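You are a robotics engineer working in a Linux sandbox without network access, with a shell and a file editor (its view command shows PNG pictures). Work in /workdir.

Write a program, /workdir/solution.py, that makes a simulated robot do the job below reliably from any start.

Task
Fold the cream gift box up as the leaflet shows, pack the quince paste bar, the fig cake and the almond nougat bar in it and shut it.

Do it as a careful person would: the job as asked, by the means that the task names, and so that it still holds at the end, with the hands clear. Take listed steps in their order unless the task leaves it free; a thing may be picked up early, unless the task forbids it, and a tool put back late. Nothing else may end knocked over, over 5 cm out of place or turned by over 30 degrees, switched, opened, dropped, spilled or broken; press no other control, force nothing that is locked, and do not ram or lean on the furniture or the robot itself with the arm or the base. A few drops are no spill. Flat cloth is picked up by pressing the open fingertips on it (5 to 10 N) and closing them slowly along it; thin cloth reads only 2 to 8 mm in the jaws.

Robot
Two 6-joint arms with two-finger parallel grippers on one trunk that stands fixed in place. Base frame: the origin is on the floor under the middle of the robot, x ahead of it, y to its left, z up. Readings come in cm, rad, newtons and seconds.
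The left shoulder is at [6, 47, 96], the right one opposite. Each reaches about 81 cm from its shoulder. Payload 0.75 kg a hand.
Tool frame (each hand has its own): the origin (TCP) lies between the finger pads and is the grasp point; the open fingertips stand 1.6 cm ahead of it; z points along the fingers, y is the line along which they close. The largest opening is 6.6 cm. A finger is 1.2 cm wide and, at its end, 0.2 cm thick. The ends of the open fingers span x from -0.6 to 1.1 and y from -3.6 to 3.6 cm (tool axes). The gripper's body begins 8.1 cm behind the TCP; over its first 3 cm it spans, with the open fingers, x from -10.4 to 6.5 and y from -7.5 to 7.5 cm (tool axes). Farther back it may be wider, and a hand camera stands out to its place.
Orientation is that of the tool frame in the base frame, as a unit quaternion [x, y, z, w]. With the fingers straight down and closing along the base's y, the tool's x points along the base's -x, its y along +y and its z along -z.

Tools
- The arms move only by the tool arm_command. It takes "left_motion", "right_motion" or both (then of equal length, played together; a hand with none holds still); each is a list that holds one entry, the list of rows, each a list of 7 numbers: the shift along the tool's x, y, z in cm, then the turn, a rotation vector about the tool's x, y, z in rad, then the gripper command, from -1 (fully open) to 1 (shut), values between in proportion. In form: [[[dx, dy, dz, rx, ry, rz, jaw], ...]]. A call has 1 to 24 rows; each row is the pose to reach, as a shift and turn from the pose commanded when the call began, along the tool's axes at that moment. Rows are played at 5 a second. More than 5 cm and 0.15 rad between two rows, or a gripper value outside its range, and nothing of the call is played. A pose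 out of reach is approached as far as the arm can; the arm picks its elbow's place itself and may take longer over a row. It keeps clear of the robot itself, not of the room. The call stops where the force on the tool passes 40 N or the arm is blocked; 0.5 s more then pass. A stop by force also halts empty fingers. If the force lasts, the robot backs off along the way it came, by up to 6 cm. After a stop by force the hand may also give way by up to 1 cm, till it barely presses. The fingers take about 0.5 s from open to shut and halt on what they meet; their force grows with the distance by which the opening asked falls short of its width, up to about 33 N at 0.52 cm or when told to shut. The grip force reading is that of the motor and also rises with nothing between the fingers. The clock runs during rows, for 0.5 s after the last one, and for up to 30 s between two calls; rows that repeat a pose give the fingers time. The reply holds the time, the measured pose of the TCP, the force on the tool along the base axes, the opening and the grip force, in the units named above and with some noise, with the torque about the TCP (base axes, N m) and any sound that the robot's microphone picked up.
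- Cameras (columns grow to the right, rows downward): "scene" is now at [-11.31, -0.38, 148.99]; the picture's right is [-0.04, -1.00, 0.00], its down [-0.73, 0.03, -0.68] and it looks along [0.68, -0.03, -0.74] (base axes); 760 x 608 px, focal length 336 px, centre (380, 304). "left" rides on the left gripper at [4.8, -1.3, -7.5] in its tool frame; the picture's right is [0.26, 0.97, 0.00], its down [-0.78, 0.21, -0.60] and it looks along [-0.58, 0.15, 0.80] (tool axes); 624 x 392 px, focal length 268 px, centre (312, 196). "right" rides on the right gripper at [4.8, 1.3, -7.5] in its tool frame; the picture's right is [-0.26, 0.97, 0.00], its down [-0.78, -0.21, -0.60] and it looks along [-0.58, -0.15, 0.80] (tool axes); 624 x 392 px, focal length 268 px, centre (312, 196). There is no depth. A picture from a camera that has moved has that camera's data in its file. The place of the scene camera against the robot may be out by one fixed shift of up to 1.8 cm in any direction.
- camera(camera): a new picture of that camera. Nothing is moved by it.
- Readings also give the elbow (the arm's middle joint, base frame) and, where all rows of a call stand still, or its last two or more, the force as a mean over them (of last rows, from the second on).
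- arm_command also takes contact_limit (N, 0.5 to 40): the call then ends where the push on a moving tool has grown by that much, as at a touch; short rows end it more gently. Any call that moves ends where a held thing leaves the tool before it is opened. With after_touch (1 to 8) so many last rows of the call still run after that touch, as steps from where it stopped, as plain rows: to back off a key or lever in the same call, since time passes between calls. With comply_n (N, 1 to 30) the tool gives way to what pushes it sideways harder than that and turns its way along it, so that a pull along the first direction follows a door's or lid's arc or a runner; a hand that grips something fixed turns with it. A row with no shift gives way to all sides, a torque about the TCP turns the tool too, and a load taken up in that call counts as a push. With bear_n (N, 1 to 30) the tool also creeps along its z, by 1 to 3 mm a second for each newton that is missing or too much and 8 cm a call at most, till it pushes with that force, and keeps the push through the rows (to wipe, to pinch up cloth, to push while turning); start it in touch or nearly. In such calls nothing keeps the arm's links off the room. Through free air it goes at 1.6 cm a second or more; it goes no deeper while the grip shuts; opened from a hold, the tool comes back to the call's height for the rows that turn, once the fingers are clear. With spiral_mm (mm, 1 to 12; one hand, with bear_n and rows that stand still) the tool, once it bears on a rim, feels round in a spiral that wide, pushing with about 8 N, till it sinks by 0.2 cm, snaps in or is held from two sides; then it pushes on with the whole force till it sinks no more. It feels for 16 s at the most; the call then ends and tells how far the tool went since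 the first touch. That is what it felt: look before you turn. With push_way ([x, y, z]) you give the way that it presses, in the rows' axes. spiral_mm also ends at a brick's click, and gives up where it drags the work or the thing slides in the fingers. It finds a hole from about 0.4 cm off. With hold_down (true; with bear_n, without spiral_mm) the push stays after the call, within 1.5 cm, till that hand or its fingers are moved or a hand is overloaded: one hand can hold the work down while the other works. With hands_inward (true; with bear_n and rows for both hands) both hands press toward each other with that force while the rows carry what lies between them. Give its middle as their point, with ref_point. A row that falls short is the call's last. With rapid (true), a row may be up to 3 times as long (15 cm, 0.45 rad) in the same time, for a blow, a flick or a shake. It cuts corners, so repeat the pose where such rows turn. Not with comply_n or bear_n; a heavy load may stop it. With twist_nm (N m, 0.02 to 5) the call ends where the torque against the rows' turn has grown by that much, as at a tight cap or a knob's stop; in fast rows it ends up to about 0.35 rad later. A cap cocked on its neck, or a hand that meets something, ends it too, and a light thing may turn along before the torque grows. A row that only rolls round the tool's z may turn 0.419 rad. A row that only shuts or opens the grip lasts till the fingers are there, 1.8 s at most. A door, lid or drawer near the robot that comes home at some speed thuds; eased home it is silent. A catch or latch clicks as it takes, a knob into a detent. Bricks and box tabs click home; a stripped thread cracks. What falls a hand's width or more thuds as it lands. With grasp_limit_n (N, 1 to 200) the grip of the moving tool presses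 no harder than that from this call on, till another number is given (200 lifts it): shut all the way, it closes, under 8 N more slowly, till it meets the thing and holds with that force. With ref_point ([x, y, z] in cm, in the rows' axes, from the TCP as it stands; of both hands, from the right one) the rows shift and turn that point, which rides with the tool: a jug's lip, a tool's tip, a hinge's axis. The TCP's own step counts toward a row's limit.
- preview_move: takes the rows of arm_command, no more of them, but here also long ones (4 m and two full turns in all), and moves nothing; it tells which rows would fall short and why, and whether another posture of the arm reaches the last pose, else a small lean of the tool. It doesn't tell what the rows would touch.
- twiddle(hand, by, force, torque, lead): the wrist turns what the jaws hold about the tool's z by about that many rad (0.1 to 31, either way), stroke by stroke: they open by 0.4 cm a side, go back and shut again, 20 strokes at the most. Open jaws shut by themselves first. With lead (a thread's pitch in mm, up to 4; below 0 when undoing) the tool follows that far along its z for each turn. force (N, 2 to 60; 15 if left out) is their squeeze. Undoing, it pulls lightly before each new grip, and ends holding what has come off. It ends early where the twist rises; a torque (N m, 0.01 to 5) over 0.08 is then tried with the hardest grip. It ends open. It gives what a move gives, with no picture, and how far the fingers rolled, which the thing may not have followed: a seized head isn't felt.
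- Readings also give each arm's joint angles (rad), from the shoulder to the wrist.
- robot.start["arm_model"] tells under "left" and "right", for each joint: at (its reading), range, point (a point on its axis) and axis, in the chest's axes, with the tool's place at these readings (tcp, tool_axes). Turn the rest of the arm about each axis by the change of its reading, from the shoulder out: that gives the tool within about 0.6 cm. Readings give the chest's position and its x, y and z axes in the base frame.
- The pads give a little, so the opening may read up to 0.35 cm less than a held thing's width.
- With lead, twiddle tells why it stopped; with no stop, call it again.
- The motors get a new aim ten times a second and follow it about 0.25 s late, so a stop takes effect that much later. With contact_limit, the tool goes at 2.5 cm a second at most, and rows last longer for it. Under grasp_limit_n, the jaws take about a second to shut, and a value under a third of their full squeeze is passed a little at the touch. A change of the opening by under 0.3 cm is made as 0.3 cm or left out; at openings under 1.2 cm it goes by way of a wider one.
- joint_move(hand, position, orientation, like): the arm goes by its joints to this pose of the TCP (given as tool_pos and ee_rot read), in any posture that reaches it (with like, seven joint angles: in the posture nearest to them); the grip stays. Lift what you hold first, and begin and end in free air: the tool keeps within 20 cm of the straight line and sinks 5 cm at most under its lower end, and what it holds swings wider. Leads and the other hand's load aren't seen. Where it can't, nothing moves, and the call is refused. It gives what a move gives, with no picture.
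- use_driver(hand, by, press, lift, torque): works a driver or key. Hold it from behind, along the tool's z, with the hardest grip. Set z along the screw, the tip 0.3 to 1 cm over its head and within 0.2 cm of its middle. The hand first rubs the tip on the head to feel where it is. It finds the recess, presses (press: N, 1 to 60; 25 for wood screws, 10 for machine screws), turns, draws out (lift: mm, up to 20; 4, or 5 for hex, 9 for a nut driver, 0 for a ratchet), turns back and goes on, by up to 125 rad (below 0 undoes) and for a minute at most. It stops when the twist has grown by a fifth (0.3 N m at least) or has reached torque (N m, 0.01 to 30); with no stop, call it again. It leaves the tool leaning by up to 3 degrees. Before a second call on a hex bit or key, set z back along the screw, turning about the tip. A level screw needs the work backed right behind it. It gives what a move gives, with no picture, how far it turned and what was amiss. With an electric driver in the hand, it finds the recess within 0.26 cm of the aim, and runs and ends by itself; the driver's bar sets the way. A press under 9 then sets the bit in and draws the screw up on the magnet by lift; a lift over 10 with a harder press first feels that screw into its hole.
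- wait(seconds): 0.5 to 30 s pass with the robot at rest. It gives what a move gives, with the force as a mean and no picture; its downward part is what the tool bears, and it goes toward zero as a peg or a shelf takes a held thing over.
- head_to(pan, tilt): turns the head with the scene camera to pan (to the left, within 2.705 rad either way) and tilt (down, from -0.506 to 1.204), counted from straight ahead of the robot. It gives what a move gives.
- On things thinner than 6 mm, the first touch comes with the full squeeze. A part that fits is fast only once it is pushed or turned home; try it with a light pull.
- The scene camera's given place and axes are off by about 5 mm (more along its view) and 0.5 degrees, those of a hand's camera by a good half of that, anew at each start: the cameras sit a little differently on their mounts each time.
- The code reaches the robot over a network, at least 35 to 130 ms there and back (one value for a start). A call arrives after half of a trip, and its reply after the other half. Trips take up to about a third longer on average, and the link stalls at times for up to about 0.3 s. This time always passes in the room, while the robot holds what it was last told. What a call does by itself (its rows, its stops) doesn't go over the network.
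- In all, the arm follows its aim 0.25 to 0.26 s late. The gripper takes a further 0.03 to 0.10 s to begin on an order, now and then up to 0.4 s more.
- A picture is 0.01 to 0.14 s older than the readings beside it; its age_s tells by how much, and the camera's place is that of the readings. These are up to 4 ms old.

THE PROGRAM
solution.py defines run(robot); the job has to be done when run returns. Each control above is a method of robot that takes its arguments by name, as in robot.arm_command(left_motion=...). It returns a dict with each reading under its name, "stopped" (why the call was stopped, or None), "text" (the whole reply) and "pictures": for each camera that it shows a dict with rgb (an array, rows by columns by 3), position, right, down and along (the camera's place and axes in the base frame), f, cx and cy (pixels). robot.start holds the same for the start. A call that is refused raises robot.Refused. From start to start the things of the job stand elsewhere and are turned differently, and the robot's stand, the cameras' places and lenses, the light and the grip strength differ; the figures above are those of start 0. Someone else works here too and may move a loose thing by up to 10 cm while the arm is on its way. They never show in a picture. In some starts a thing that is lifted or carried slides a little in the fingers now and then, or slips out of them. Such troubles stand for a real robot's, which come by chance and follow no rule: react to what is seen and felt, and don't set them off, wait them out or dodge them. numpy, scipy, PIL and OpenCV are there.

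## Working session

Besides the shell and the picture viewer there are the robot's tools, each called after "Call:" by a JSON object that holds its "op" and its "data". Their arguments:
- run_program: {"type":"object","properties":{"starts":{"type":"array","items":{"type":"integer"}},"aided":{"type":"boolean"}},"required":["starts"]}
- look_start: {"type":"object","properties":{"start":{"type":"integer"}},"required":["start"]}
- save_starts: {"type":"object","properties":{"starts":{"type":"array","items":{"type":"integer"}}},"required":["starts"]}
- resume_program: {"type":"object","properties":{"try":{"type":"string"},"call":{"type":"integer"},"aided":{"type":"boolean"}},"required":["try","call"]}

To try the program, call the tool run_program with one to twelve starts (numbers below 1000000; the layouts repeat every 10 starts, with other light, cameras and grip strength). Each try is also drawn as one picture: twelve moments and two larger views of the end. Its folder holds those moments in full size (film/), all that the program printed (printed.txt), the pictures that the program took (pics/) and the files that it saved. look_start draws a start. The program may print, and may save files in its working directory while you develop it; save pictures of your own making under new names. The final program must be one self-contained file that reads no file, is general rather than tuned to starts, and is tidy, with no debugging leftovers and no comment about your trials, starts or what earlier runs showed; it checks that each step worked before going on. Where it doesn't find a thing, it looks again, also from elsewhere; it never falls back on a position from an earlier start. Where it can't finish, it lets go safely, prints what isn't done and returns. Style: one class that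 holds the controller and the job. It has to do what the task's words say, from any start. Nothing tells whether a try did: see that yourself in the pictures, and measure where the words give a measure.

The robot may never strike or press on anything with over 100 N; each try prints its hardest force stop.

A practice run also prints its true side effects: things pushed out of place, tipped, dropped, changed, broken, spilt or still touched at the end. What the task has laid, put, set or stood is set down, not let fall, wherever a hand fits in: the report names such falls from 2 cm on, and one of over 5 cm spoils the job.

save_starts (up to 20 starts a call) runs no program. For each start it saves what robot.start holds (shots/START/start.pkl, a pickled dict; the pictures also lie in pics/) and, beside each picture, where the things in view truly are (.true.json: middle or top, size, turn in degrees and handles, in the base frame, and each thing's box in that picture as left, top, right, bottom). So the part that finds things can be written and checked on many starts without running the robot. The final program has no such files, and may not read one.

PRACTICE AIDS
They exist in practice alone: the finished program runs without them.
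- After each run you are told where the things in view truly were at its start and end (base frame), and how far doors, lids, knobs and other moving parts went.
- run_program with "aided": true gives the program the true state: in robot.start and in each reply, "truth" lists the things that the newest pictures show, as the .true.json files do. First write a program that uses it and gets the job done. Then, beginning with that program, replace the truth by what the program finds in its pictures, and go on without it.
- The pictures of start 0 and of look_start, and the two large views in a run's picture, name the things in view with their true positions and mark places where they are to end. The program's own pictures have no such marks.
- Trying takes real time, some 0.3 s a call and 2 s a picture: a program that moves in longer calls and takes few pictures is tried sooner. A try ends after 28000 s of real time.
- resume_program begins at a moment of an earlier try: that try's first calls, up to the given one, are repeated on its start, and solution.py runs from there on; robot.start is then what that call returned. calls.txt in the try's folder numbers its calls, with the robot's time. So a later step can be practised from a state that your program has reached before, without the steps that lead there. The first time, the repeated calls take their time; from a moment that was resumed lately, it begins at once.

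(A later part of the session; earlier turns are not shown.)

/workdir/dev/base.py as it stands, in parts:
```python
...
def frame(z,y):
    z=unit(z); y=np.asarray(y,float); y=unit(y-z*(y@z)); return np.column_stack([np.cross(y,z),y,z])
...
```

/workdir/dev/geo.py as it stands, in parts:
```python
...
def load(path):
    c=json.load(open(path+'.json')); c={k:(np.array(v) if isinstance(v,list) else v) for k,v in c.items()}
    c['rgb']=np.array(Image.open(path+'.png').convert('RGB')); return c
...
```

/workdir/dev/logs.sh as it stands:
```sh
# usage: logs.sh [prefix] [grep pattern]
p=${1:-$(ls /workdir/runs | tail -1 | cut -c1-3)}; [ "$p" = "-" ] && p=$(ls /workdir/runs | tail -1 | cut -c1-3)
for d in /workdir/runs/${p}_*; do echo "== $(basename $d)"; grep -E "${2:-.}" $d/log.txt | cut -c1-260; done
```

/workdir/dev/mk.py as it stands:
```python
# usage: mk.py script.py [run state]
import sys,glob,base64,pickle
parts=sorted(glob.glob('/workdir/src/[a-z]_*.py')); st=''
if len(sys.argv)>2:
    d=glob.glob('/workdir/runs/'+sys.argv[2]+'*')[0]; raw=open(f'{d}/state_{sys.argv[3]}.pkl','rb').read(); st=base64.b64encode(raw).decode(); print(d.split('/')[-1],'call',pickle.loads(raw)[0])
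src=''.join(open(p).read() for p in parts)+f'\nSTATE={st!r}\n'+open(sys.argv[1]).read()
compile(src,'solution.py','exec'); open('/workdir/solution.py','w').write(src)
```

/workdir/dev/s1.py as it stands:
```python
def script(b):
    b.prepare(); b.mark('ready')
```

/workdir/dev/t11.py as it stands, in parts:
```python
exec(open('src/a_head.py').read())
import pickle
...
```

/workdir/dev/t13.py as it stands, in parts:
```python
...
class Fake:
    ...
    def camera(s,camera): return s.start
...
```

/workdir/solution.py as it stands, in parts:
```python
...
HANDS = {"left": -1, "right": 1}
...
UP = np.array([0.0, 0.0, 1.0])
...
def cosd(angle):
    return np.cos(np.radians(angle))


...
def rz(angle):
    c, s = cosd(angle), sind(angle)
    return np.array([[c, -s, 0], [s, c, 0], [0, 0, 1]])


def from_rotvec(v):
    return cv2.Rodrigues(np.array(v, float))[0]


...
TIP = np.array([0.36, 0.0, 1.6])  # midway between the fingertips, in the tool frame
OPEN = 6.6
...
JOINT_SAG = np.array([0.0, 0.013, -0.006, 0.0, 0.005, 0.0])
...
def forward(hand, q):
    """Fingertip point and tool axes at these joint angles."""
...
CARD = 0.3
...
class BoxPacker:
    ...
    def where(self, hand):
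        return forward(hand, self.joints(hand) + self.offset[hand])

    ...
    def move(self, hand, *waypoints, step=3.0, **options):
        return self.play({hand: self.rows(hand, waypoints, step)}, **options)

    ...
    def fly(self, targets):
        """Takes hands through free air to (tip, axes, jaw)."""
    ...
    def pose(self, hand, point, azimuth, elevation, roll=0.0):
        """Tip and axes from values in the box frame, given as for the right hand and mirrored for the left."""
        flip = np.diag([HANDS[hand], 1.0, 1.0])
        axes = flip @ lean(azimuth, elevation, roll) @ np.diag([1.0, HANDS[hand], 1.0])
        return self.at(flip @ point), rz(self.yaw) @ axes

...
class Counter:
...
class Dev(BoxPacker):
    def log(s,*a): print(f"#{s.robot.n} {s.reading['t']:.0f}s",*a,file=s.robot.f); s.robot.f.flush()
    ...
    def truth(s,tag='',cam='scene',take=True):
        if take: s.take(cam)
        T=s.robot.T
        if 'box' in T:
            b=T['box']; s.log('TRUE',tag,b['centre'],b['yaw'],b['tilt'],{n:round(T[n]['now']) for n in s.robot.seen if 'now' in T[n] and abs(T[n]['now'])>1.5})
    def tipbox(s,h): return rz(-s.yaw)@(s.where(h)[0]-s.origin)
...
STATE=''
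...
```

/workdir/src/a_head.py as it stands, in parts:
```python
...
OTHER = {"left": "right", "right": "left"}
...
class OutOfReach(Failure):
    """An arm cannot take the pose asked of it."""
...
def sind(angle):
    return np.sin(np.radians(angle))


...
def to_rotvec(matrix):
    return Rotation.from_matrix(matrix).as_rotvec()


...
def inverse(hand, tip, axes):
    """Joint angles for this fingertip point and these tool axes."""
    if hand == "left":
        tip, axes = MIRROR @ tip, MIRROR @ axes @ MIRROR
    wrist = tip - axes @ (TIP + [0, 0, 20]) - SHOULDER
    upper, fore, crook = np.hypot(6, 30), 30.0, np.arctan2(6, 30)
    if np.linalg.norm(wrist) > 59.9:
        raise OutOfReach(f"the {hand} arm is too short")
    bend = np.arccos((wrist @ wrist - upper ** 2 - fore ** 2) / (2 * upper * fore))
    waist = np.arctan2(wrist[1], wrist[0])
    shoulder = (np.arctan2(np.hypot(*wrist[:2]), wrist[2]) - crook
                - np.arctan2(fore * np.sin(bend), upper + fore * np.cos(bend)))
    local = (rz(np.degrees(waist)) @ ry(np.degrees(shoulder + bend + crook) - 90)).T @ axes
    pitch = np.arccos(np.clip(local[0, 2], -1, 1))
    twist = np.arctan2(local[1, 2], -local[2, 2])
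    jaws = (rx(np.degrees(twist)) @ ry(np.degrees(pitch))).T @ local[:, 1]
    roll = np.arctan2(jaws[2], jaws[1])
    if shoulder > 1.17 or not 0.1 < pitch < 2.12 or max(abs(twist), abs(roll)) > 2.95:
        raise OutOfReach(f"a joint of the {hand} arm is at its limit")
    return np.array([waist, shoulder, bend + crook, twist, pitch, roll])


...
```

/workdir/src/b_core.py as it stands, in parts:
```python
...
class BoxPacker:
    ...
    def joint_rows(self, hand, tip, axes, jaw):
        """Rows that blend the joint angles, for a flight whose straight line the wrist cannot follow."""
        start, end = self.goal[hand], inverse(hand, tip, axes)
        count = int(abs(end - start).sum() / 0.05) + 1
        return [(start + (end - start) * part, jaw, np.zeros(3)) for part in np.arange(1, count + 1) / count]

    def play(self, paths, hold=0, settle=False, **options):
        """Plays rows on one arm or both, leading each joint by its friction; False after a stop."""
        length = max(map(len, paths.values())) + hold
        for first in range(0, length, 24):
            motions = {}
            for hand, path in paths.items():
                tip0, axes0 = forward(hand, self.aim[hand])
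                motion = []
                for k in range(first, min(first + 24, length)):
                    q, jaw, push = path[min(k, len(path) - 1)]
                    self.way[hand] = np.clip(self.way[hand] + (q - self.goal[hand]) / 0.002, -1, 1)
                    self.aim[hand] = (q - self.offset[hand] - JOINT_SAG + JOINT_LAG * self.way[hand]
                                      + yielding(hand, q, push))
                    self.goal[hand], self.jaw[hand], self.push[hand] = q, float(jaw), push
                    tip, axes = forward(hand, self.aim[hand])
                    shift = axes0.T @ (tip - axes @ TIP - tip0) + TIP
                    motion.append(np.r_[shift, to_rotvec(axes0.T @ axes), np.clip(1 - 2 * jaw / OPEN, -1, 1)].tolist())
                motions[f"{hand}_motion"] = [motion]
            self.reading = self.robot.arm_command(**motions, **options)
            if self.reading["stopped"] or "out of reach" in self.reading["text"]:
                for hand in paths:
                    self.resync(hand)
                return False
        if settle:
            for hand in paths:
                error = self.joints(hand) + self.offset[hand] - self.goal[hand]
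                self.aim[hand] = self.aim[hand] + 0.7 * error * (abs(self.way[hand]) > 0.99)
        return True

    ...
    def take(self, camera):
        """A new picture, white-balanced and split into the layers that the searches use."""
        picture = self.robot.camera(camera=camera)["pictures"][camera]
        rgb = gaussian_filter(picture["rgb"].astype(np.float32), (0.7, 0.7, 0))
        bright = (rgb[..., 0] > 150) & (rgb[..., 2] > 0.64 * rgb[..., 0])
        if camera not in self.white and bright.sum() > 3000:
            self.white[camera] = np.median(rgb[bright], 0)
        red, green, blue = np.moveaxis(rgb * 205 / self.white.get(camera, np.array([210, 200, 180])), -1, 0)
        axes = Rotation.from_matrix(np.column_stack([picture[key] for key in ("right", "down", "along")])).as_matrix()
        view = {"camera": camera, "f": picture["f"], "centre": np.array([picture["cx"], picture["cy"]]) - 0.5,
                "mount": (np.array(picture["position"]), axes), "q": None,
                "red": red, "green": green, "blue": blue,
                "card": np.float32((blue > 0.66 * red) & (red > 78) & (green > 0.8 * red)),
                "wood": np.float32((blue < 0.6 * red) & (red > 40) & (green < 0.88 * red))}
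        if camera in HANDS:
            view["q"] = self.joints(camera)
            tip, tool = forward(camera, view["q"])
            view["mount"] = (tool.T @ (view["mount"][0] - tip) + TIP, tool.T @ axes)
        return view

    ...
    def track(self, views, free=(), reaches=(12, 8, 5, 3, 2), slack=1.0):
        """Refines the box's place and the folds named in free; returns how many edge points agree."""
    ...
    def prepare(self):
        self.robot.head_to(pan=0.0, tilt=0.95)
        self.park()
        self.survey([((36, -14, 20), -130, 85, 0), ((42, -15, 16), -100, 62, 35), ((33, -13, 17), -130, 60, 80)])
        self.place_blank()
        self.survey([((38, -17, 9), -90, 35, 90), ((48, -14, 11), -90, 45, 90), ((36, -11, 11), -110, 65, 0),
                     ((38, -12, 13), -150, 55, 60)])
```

```bash
cd /workdir && python3 - <<'EOF'
s=open('src/b_core.py').read()
s=s.replace('''        self.reading = self.robot.camera(camera=camera)
        picture = self.reading["pictures"][camera]
''','''        picture = self.robot.camera(camera=camera)["pictures"][camera]
''').replace('self.reading = self.robot.head_to','self.robot.head_to')
open('src/b_core.py','w').write(s)
EOF
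python3 dev/mk.py dev/s1.py
```

```text
(no output)
```

Call:
{"op": "run_program", "data": {"starts": [7], "aided": true}}

```text
start 7: the program ran to its end; ended at 100 s after 47 calls; force stops 0; side effects: none; picture: runs/016_start7/film.png
truly, at the start (base frame, cm): cream gift box middle [37.3, -10.1, 74.1], turned -60.0 degrees; quince paste bar middle [36.7, 33.9, 75.0], turned -105.0 degrees; cream gift box inside top [37.6, -9.9, 74.3], turned -60.0 degrees; fig cake middle [46.9, 31.6, 75.0], turned 27.0 degrees; almond nougat bar middle [30.0, -37.5, 75.0], turned -171.0 degrees; cream gift box left inner wall middle [27.8, 6.3, 74.1], turned to 0.0 degrees (shut 90.0, open 0.0); cream gift box left wall top middle [29.3, 3.8, 74.1], turned to 0.0 degrees (shut 90.0, open 0.0); cream gift box left back ear middle [38.2, 4.9, 74.1], turned to 0.0 degrees (shut 90.0, open 0.0); cream gift box front wall middle [30.1, -14.3, 74.1], turned to 0.0 degrees (shut 90.0, open 0.0); cream gift box left outer wall middle [30.8, 1.2, 74.1], turned to -0.0 degrees (shut 90.0, open 0.0); cream gift box right front ear middle [36.4, -25.0, 74.1], turned to -0.0 degrees (shut 90.0, open 0.0); cream gift box left lid wing middle [46.2, 8.0, 74.1], turned to 0.0 degrees (shut 90.0, open 0.0); cream gift box right outer wall middle [43.8, -21.3, 74.1], turned to -0.0 degrees (shut 90.0, open 0.0); cream gift box left front ear middle [23.9, -3.4, 74.1], turned to -0.0 degrees (shut 90.0, open 0.0); cream gift box right wall top middle [45.3, -23.9, 74.1], turned to 0.0 degrees (shut 90.0, open 0.0); cream gift box back wall middle [44.6, -5.8, 74.1], turned to -0.0 degrees (shut 90.0, open 0.0)
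truly, at the end (base frame, cm): cream gift box middle [39.2, -0.4, 74.2], turned -86.0 degrees; quince paste bar middle [36.7, 33.9, 75.0], turned -105.0 degrees; cream gift box inside top [39.6, -0.4, 74.3], turned -86.0 degrees; fig cake middle [46.9, 31.6, 75.0], turned 27.0 degrees; almond nougat bar middle [30.0, -37.5, 75.0], turned -171.0 degrees; cream gift box right inner wall middle [40.6, -19.3, 74.2], turned to 0.0 degrees (shut 90.0, open 0.0); cream gift box left inner wall middle [37.8, 18.4, 74.2], turned to 0.0 degrees (shut 90.0, open 0.0); cream gift box right wall top middle [40.4, -16.4, 74.2], turned to 0.0 degrees (shut 90.0, open 0.0); cream gift box right front ear middle [31.9, -13.5, 74.2], turned to 0.0 degrees (shut 90.0, open 0.0); cream gift box left wall top middle [38.0, 15.5, 74.2], turned to 0.0 degrees (shut 90.0, open 0.0); cream gift box right outer wall middle [40.2, -13.4, 74.2], turned to 0.0 degrees (shut 90.0, open 0.0); cream gift box left front ear middle [30.0, 11.4, 74.2], turned to 0.0 degrees (shut 90.0, open 0.0); cream gift box left outer wall middle [38.2, 12.5, 74.2], turned to 0.0 degrees (shut 90.0, open 0.0); cream gift box left back ear middle [46.5, 12.7, 74.2], turned to 0.0 degrees (shut 90.0, open 0.0); cream gift box right back ear middle [48.4, -12.3, 74.2], turned to 0.0 degrees (shut 90.0, open 0.0); cream gift box front wall middle [30.9, -1.1, 74.2], turned to -0.0 degrees (shut 90.0, open 0.0)
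truly, parts that move: cream gift box left inner wall turns from 90 (shut) to 0 (open) degrees: 0 at the start, 0 to 0 on the way, 0 at the end; cream gift box left wall top turns from 90 (shut) to 0 (open) degrees: 0 at the start, 0 to 0 on the way, 0 at the end; cream gift box left back ear turns from 90 (shut) to 0 (open) degrees: 0 at the start, 0 to 0 on the way, 0 at the end; cream gift box front wall turns from 90 (shut) to 0 (open) degrees: 0 at the start, 0 to 0 on the way, -0 at the end; cream gift box left outer wall turns from 90 (shut) to 0 (open) degrees: -0 at the start, -0 to -0 on the way, 0 at the end; cream gift box right front ear turns from 90 (shut) to 0 (open) degrees: -0 at the start, -0 to -0 on the way, 0 at the end; cream gift box left lid wing turns from 90 (shut) to 0 (open) degrees: 0 at the start, 0 to 0 on the way, -0 at the end; cream gift box right outer wall turns from 90 (shut) to 0 (open) degrees: -0 at the start, -0 to -0 on the way, 0 at the end
```

```bash
cd /workdir; sh dev/logs.sh
```

```text
== 016_start7
#14 15s CAL n {'left': 3, 'right': 3, 'scene': 1} chi 0.84 max 2.9 box [ 36.56 -10.76  74.08] -60.6 cpu 0.4
#14 15s     left [ 1.04 -0.6   0.89  0.22 -1.24 -0.65] [-0.31  0.19  0.14]
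#14 15s     right [-2.04 -1.24  1.05  3.48  2.84 -1.39] [-0.17  0.18 -0.  ]
#14 15s TRUE cal [37.3, -10.1, 74.1] -60.0 0 {}
#15 15s DRAG from [ 36.55 -10.76] -61 turn -29 to [44.  0.] {'left': [-11.3, 18.0], 'right': [12.7, -8.3]} far 67.5
#47 100s CAL n {'left': 7, 'right': 7, 'scene': 2} chi 1.22 max 6.3 box [38.89 -0.74 74.11] -86.3 cpu 0.4
#47 100s     left [ 0.4  -0.58  0.78  0.27 -1.05 -1.27] [-0.36  0.21  0.08]
#47 100s     right [-1.91 -0.48  0.34  3.31  2.73 -1.2 ] [-0.21  0.11 -0.06]
#47 100s TRUE cal [39.2, -0.4, 74.2] -86.0 0 {}
#47 100s MARK ready
```

```bash
cd /workdir && cat > src/c_fold.py <<'EOF'

    # ----------------------------------------------------------------------------------- folding

    def vector(self, hand, v):
        """A vector of the box frame, given as for the right hand, in the base frame."""
        return rz(self.yaw) @ (np.asarray(v, float) * [HANDS[hand], 1, 1])

    def finger(self, hand, point, azimuth, elevation, roll=90.0, jaw=OPEN):
        """A waypoint that puts the tip of one finger, the lower one at roll 90, on this point."""
        tip, axes = self.pose(hand, point, azimuth, elevation, roll)
        return tip + axes[:, 1] * HANDS[hand] * jaw / 2, axes, jaw

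    def hold_down(self, hand, u, v, azimuth, elevation, roll=0.0, jaw=0.0, clearance=8.0):
        """Presses the fingertips on the floor of the box."""
        tip, axes = self.pose(hand, (u, v, CARD + 0.5 * cosd(elevation)), azimuth, elevation, roll)
        self.fly({hand: (tip + clearance * UP, axes, jaw)})
        self.move(hand, (tip + 1.0 * UP,), step=2.0, settle=True)
        self.move(hand, (tip,), (None, None, None, -14 * UP), step=0.5)

    def let_up(self, hand, height=8.0):
        tip = self.where(hand)[0]
        self.move(hand, (tip, None, None, np.zeros(3)), (tip + height * UP,), step=2.5)
EOF
cat > dev/s2.py <<'EOF'
def script(b):
    h='right'
    def low():
        t,R=b.where(h); return rz(-b.yaw)@(t-R[:,1]*3.3-b.origin)
    def F(): return (rz(-b.yaw)@np.array(b.reading[h+'_contact_force'])).round(0)
    b.hold_down('left',2,0,-10,55); b.log('hold',b.tipbox('left'))
    for name,edge,v,el,N in (('wing',13.8,18.7,30,3),('inner',21.6,0,30,3),('wing',13.8,18.7,26,0),('inner',21.6,0,36,0),('wing',13.8,18.7,36,6)):
        f=lambda du,z,*p:(*b.finger(h,(edge+du,v,z),0,el),b.vector(h,p or (0,0,0)))
        b.fly({h:f(1.0,4)[:3]}); b.move(h,f(0.9,0.8),step=1.5,settle=True); b.log(name,el,N,'above',low())
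        b.move(h,f(0.7,0.17),f(0.7,0.17,0,0,-N),step=0.25); b.log('  down',low(),F())
        b.move(h,f(-0.3,0.17,-4,0,-N),step=0.25); b.log('  in1',low(),F())
        b.move(h,f(-1.2,0.17,-4,0,-N/2),step=0.25); b.log('  in2',low(),F()); b.truth()
        b.move(h,f(-1.2,1.0,-3,0,0),step=0.2); b.log('  up',low(),F()); b.truth()
        b.move(h,f(1.0,0.6),f(1.0,4),step=1.0); b.truth()
EOF
cat > dev/dry.py <<'EOF'
# dry run: perfect kinematic robot, no vision
import sys,json,os,pickle
os.makedirs('/tmp/dry',exist_ok=True); src=open('/workdir/solution.py').read(); os.chdir('/tmp/dry'); exec(src)
class Fake:
    class Refused(Exception): pass
    def __init__(s,st):
        s.q={h:st['aim'][h]+JOINT_SAG for h in HANDS}; s.cmd={h:forward(h,st['aim'][h]) for h in HANDS}; s.w=dict(st['jaw']); s.t=0; s.start=s.read()
        s.pics=pickle.load(open('/workdir/shots/7/start.pkl','rb'))['pictures']
    def read(s):
        r=dict(t=s.t,stopped=None,text='')
        for h in HANDS: r[h+'_joint angles']=list(np.insert(s.q[h],2,0)); r[h+'_gripper_width']=s.w[h]; r[h+'_contact_force']=[0,0,0]
        return r
    def arm_command(s,left_motion=None,right_motion=None,**kw):
        for h,m in (('left',left_motion),('right',right_motion)):
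            if not m: continue
            rows=np.array([[0]*7]+m[0],float); n=len(m[0])
            d=np.linalg.norm(np.diff(rows[:,:3],axis=0),axis=1).max(); a=max((Rotation.from_rotvec(x[3:6]).inv()*Rotation.from_rotvec(y[3:6])).magnitude() for x,y in zip(rows,rows[1:]))
            if d>5 or a>0.15: print('ROW TOO LONG',h,round(d,1),round(a,3),[f.name+str(f.lineno) for f in traceback.extract_stack()[-6:-2]])
            t,A=s.cmd[h]; B=A@from_rotvec(rows[-1,3:6]); s.cmd[h]=(t-A@TIP+A@rows[-1,:3]+B@TIP,B); s.w[h]=(1-rows[-1,6])*3.3; s.q[h]=BOX[0].goal[h]-BOX[0].offset[h]
        s.t+=n*0.2+0.6; return s.read()
    def wait(s,seconds): return s.read()
    def camera(s,camera): return {'pictures':s.pics}
n,st=pickle.loads(base64.b64decode(STATE)); b=Dev(Counter(Fake(st),n)); b.__dict__.update(st); BOX=[b]; b.dry=True
b.track=lambda *a,**k:999
script(b); print('dry ok, calls',b.robot.n-n,'time',round(b.reading['t']))
EOF
python3 dev/mk.py dev/s2.py 016 ready && python3 dev/dry.py; awk '{printf "%s:%s ",$1,$2}' runs/016_start7/calls.txt
```

```text
016_start7 call 47
1:1.1 2:3.4 3:3.4 4:6.2 5:6.3 6:6.4 7:8.1 8:8.2 9:8.4 10:11.6 11:11.7 12:11.9 13:15.2 14:15.2 15:15.9 16:21.4 17:26.8 18:32.2 19:35.8 20:37.1 21:38.8 22:43.2 23:45.2 24:50.6 25:56.0 26:61.4 27:63.8 28:63.8 29:64.0 30:67.2 31:67.3 32:67.4 33:69.1 34:69.2 35:69.3 36:72.8 37:72.9 38:73.1 39:77.2 40:77.2 41:77.4 42:82.9 43:88.3 44:93.7 45:99.1 46:99.8 47:99.9 Traceback (most recent call last):
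  File "/workdir/dev/dry.py", line 25, in <module>
    script(b); print('dry ok, calls',b.robot.n-n,'time',round(b.reading['t']))
    ~~~~~~^^^
  File "<string>", line 767, in script
  File "<string>", line 407, in move
  File "<string>", line 366, in rows
  File "<string>", line 112, in inverse
OutOfReach: a joint of the right arm is at its limit
```

```bash
cd /workdir && python3 - <<'EOF'
s=open('src/b_core.py').read()
old=s[s.index("        count = int(abs(end - start).sum() / 0.05) + 1"):s.index("    def play(self")]
new='''        rows, last = [], forward(hand, start)
        for part in np.linspace(0, 1, 400)[1:]:
            q = start + (end - start) * part
            pose = forward(hand, q)
            if part == 1 or np.linalg.norm(pose[0] - last[0]) > 3.0 or np.linalg.norm(to_rotvec(last[1].T @ pose[1])) > 0.1:
                rows.append((q, jaw, np.zeros(3)))
                last = pose
        return rows

'''
s=s.replace(old,new); open('src/b_core.py','w').write(s)
s=open('src/a_head.py').read()
s=s.replace('''raise OutOfReach(f"a joint of the {hand} arm is at its limit")''','''raise OutOfReach(f"a joint of the {hand} arm is at its limit: {np.round([shoulder, twist, pitch, roll], 2)}")''')
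open('src/a_head.py','w').write(s)
EOF
python3 dev/mk.py dev/s2.py 016 ready && python3 dev/dry.py 2>&1 | tail -2; sed -n 767,772p solution.py; cat /tmp/dry/log.txt
```

```text
016_start7 call 47
  File "<string>", line 112, in inverse
OutOfReach: a joint of the right arm is at its limit: [ 1.17  1.18  1.14 -0.35]
    def F(): return (rz(-b.yaw)@np.array(b.reading[h+'_contact_force'])).round(0)
    b.hold_down('left',2,0,-10,55); b.log('hold',b.tipbox('left'))
    for name,edge,v,el,N in (('wing',13.8,18.7,30,3),('inner',21.6,0,30,3),('wing',13.8,18.7,26,0),('inner',21.6,0,36,0),('wing',13.8,18.7,36,6)):
        f=lambda du,z,*p:(*b.finger(h,(edge+du,v,z),0,el),b.vector(h,p or (0,0,0)))
        b.fly({h:f(1.0,4)[:3]}); b.move(h,f(0.9,0.8),step=1.5,settle=True); b.log(name,el,N,'above',low())
        b.move(h,f(0.7,0.17),f(0.7,0.17,0,0,-N),step=0.25); b.log('  down',low(),F())
#50 6s hold [-2.    0.    0.59]
#52 10s wing 30 3 above [14.7 18.7  0.8]
#53 12s   down [14.5  18.7   0.17] [0. 0. 0.]
```

```bash
cd /workdir && cat > dev/s2.py <<'EOF'
def script(b):
    h='right'
    def F(): return (rz(-b.yaw)@np.array(b.reading[h+'_contact_force'])).round(0)
    b.hold_down('left',2,0,-10,55); b.log('hold',b.tipbox('left'))
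    W=((13.45,16.1,0),-17); I=((21.6,0,0),0)
    for name,(edge,az),el,N in (('wing',W,30,3),('inner',I,30,3),('wing',W,26,0),('inner',I,36,0),('wing',W,36,6)):
        def low():
            t,R=b.where(h); return rz(-az)@(rz(-b.yaw)@(t-R[:,1]*3.3-b.origin)-edge)
        f=lambda du,z,*p:(*b.finger(h,edge+rz(az)@[du,0,z],az,el),b.vector(h,rz(az)@(p or (0,0,0))))
        b.fly({h:f(1.0,4)[:3]}); b.move(h,f(0.9,0.8),step=1.5,settle=True); b.log(name,el,N,'above',low())
        b.move(h,f(0.7,0.17),f(0.7,0.17,0,0,-N),step=0.25); b.log('  down',low(),F())
        b.move(h,f(-0.3,0.17,-4,0,-N),step=0.25); b.log('  in1',low(),F())
        b.move(h,f(-1.2,0.17,-4,0,-N/2),step=0.25); b.log('  in2',low(),F()); b.truth()
        b.move(h,f(-1.2,1.0,-3,0,0),step=0.2); b.log('  up',low(),F()); b.truth()
        b.move(h,f(1.0,0.6),f(1.0,4),step=1.0); b.truth()
EOF
python3 dev/mk.py dev/s2.py 016 ready && python3 dev/dry.py 2>&1 | tail -2
```

```text
016_start7 call 47
dry ok, calls 53 time 63
```

Call:
{"op": "resume_program", "data": {"try": "016_start7", "call": 47, "aided": true}}

```text
start 7: the program ran to its end; ended at 164 s after 53 calls; force stops 0; side effects: gift is still touched; picture: runs/017_start7/film.png
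truly, at the start (base frame, cm): cream gift box middle [37.3, -10.1, 74.1], turned -60.0 degrees; quince paste bar middle [36.7, 33.9, 75.0], turned -105.0 degrees; cream gift box inside top [37.6, -9.9, 74.3], turned -60.0 degrees; fig cake middle [46.9, 31.6, 75.0], turned 27.0 degrees; almond nougat bar middle [30.0, -37.5, 75.0], turned -171.0 degrees; cream gift box left inner wall middle [27.8, 6.3, 74.1], turned to 0.0 degrees (shut 90.0, open 0.0); cream gift box left wall top middle [29.3, 3.8, 74.1], turned to 0.0 degrees (shut 90.0, open 0.0); cream gift box left back ear middle [38.2, 4.9, 74.1], turned to 0.0 degrees (shut 90.0, open 0.0); cream gift box front wall middle [30.1, -14.3, 74.1], turned to 0.0 degrees (shut 90.0, open 0.0); cream gift box left outer wall middle [30.8, 1.2, 74.1], turned to -0.0 degrees (shut 90.0, open 0.0); cream gift box right front ear middle [36.4, -25.0, 74.1], turned to -0.0 degrees (shut 90.0, open 0.0); cream gift box left lid wing middle [46.2, 8.0, 74.1], turned to 0.0 degrees (shut 90.0, open 0.0); cream gift box right outer wall middle [43.8, -21.3, 74.1], turned to -0.0 degrees (shut 90.0, open 0.0); cream gift box left front ear middle [23.9, -3.4, 74.1], turned to -0.0 degrees (shut 90.0, open 0.0); cream gift box right wall top middle [45.3, -23.9, 74.1], turned to 0.0 degrees (shut 90.0, open 0.0); cream gift box back wall middle [44.6, -5.8, 74.1], turned to -0.0 degrees (shut 90.0, open 0.0)
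truly, at the end (base frame, cm): cream gift box middle [39.5, -0.3, 74.1], turned -82.0 degrees; quince paste bar middle [36.7, 33.9, 75.0], turned -105.0 degrees; cream gift box inside top [39.9, -0.2, 74.3], turned -82.0 degrees; fig cake middle [46.9, 31.6, 75.0], turned 27.0 degrees; almond nougat bar middle [30.0, -37.5, 75.0], turned -171.0 degrees; cream gift box right lid wing middle [57.7, -9.1, 74.2], turned to 0.9 degrees (shut 90.0, open 0.0); cream gift box front wall middle [31.2, -1.4, 74.2], turned to 0.0 degrees (shut 90.0, open 0.0); cream gift box back wall middle [47.9, 0.9, 74.1], turned to -0.0 degrees (shut 90.0, open 0.0); cream gift box right back ear middle [49.4, -11.6, 74.2], turned to 0.0 degrees (shut 90.0, open 0.0); cream gift box left outer wall middle [37.8, 12.6, 74.2], turned to 0.1 degrees (shut 90.0, open 0.0); cream gift box left front ear middle [29.7, 11.0, 74.2], turned to 0.0 degrees (shut 90.0, open 0.0); cream gift box left back ear middle [46.1, 13.2, 74.2], turned to 0.0 degrees (shut 90.0, open 0.0); cream gift box left wall top middle [37.4, 15.6, 74.2], turned to 0.0 degrees (shut 90.0, open 0.0); cream gift box right outer wall middle [41.3, -13.1, 74.2], turned to 0.5 degrees (shut 90.0, open 0.0); cream gift box right wall top middle [41.7, -16.1, 74.2], turned to 1.1 degrees (shut 90.0, open 0.0); cream gift box lid middle [56.0, 1.9, 74.1], turned to 0.0 degrees (shut 90.0, open 0.0)
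truly, parts that move: cream gift box left inner wall turns from 90 (shut) to 0 (open) degrees: 0 at the start, 0 to 0 on the way, 0 at the end; cream gift box left wall top turns from 90 (shut) to 0 (open) degrees: 0 at the start, 0 to 0 on the way, 0 at the end; cream gift box left back ear turns from 90 (shut) to 0 (open) degrees: 0 at the start, 0 to 0 on the way, 0 at the end; cream gift box front wall turns from 90 (shut) to 0 (open) degrees: 0 at the start, 0 to 0 on the way, 0 at the end; cream gift box left outer wall turns from 90 (shut) to 0 (open) degrees: -0 at the start, -0 to 0.1 on the way, 0.1 at the end; cream gift box right front ear turns from 90 (shut) to 0 (open) degrees: -0 at the start, -0 to -0 on the way, 0 at the end; cream gift box left lid wing turns from 90 (shut) to 0 (open) degrees: 0 at the start, 0 to 0 on the way, -0 at the end; cream gift box right outer wall turns from 90 (shut) to 0 (open) degrees: -0 at the start, -0 to 6.9 on the way, 0.5 at the end
```

```bash
cd /workdir; sh dev/logs.sh
```

```text
== 017_start7
#50 106s hold [-1.83 -0.01  0.51]
#52 111s wing 30 3 above [0.87 0.04 0.62]
#53 112s   down [0.82 0.13 0.15] [ 2. -5.  6.]
#54 113s   in1 [0.26 0.45 0.17] [ 7. -7.  6.]
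#55 115s   in2 [-0.64  0.7   0.21] [ 6. -9.  6.]
#56 115s TRUE  [39.4, -0.3, 74.1] -83.0 0 {}
#57 117s   up [-1.46 -0.27  0.84] [-5. 11. -7.]
#58 117s TRUE  [39.5, -0.3, 74.1] -83.0 0 {}
#60 119s TRUE  [39.5, -0.3, 74.1] -83.0 0 {}
#62 122s inner 30 3 above [0.99 0.18 0.86]
#63 124s   down [0.88 0.06 0.11] [ 4. -7. 12.]
#64 125s   in1 [0.81 0.13 0.08] [ 14. -11.  18.]
#65 126s   in2 [-0.06  0.7   0.14] [ 4. -3.  4.]
#66 126s TRUE  [39.5, -0.3, 74.1] -83.0 0 {}
#67 128s   up [-0.25  0.71  0.92] [ 4.  9. -8.]
#68 128s TRUE  [39.5, -0.3, 74.1] -83.0 0 {'right inner': 2, 'right top': 2}
#70 130s TRUE  [39.5, -0.3, 74.1] -83.0 0 {}
#72 134s wing 26 0 above [1.09 0.19 0.83]
#73 135s   down [0.71 0.05 0.22] [ 3. -8.  6.]
#74 136s   in1 [-0.7  -0.25  0.38] [ 4. -8.  5.]
#75 138s   in2 [-1.14  0.19  0.2 ] [  6. -10.   6.]
#76 138s TRUE  [39.5, -0.3, 74.1] -83.0 0 {}
#77 140s   up [-1.43 -0.43  0.77] [-3.  9. -8.]
#78 140s TRUE  [39.5, -0.3, 74.1] -83.0 0 {}
#80 142s TRUE  [39.5, -0.3, 74.1] -83.0 0 {}
#82 145s inner 36 0 above [0.91 0.07 0.84]
#83 146s   down [0.81 0.16 0.17] [ 2. -7.  5.]
#84 148s   in1 [-0.45  0.06  0.2 ] [ 3. -6.  4.]
#85 149s   in2 [-1.47  0.08  0.37] [ 2. -5.  4.]
#86 149s TRUE  [39.5, -0.3, 74.1] -83.0 0 {'right inner': 2, 'right top': 2, 'right outer': 4}
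#87 151s   up [-1.4  -0.01  1.17] [-2.  6. -8.]
#88 151s TRUE  [39.5, -0.3, 74.1] -83.0 0 {'right inner': 3, 'right top': 3, 'right outer': 7}
#90 153s TRUE  [39.5, -0.3, 74.1] -83.0 0 {}
#92 156s wing 36 6 above [0.99 0.05 0.7 ]
#93 158s   down [0.78 0.17 0.18] [ 3. -7. 12.]
#94 159s   in1 [0.54 0.43 0.15] [ 11. -14.  14.]
#95 160s   in2 [-0.49  0.76  0.2 ] [  9. -10.   9.]
#96 160s TRUE  [39.5, -0.3, 74.1] -83.0 0 {}
#97 162s   up [-1.58 -0.48  0.85] [-4. 10. -7.]
#98 162s TRUE  [39.5, -0.3, 74.1] -82.0 0 {}
#100 164s TRUE  [39.5, -0.3, 74.1] -82.0 0 {}
```

```bash
cd /workdir && cat > dev/s2.py <<'EOF'
def script(b):
    def trial(h,name,edge,az,r,el,H,top):
        edge=np.array(edge,float)
        def low():
            t,R=b.where(h); return rz(-az)@(rz(-b.yaw)@(t-R[:,1]*3.3*HANDS[h]-b.origin)*[HANDS[h],1,1]-edge)
        f=lambda du,z,*p:(*b.finger(h,edge+rz(az)@[du,0,z],az,el),b.vector(h,rz(az)@(p or (0,0,0))))
        z0=0.2*cosd(el)
        b.fly({h:f(0.5,4)[:3]}); o=b.origin; y=b.yaw; n=b.track([b.take('scene'),b.take(h)],reaches=(8,5,3,2)); b.log(h,name,el,H,'track',n,(b.origin-o)[:2],round(b.yaw-y,1))
        b.move(h,f(0.4,0.8),step=1.5,settle=True)
        b.move(h,f(0.35,z0-0.08),step=0.25); a=low()
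        b.move(h,f(-0.1,z0-0.05),f(-0.1,z0-0.05,-H/2,0,0),f(-0.1,z0-0.05,-H,0,0),step=0.2); c=low()
        b.move(h,*[f(r*cosd(t)-r-0.1,z0+r*sind(t),-H*cosd(t),0,1-H*sind(t)) for t in np.linspace(0,top,6)[1:]],step=0.3); d=low()
        b.take('scene'); b.take(h); T=b.robot.T; g=lambda:{k:round(T[f'{h} {k}']['now']) for k in name if f'{h} {k}' in T}; up=g()
        b.move(h,f(1.5,r*sind(top)),f(2,5),step=1.0); b.take('scene'); b.take(h)
        b.log('    down',a,'in',c,'up',d,up,'rest',g(),T['box']['yaw'])
    for h,els in (('right',(36,55,75,55)),('left',(75,36,55,68))):
        o=OTHER[h]
        b.hold_down(o,2,0,-10,55,jaw=OPEN)
        trial(h,['inner','top','outer'],(21.6,0,0),0,9,els[0],6,16)
        trial(h,['front ear'],(15.5,-8,0),0,5.5,els[1],5,28)
        trial(h,['back ear'],(15.5,8,0),0,5.5,els[2],5,28)
        b.let_up(o); b.hold_down(o,3,15,-25,50,jaw=OPEN)
        trial(h,['wing'],(13.45,16.1,0),-17,4.4,min(els[3],55) if h=='right' else 42,6,28)
        b.let_up(o); b.fly({k:(*b.pose(k,(20,0,12),-10,55),OPEN) for k in HANDS})
EOF
python3 dev/mk.py dev/s2.py 016 ready && sed -i "s/b.track=lambda \*a,\*\*k:999/b.track=lambda *a,**k:999; b.robot.T['box']=dict(centre=0,yaw=0,tilt=0)/" dev/dry.py && python3 dev/dry.py 2>&1 | tail -2
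```

```text
016_start7 call 47
dry ok, calls 114 time 122
```

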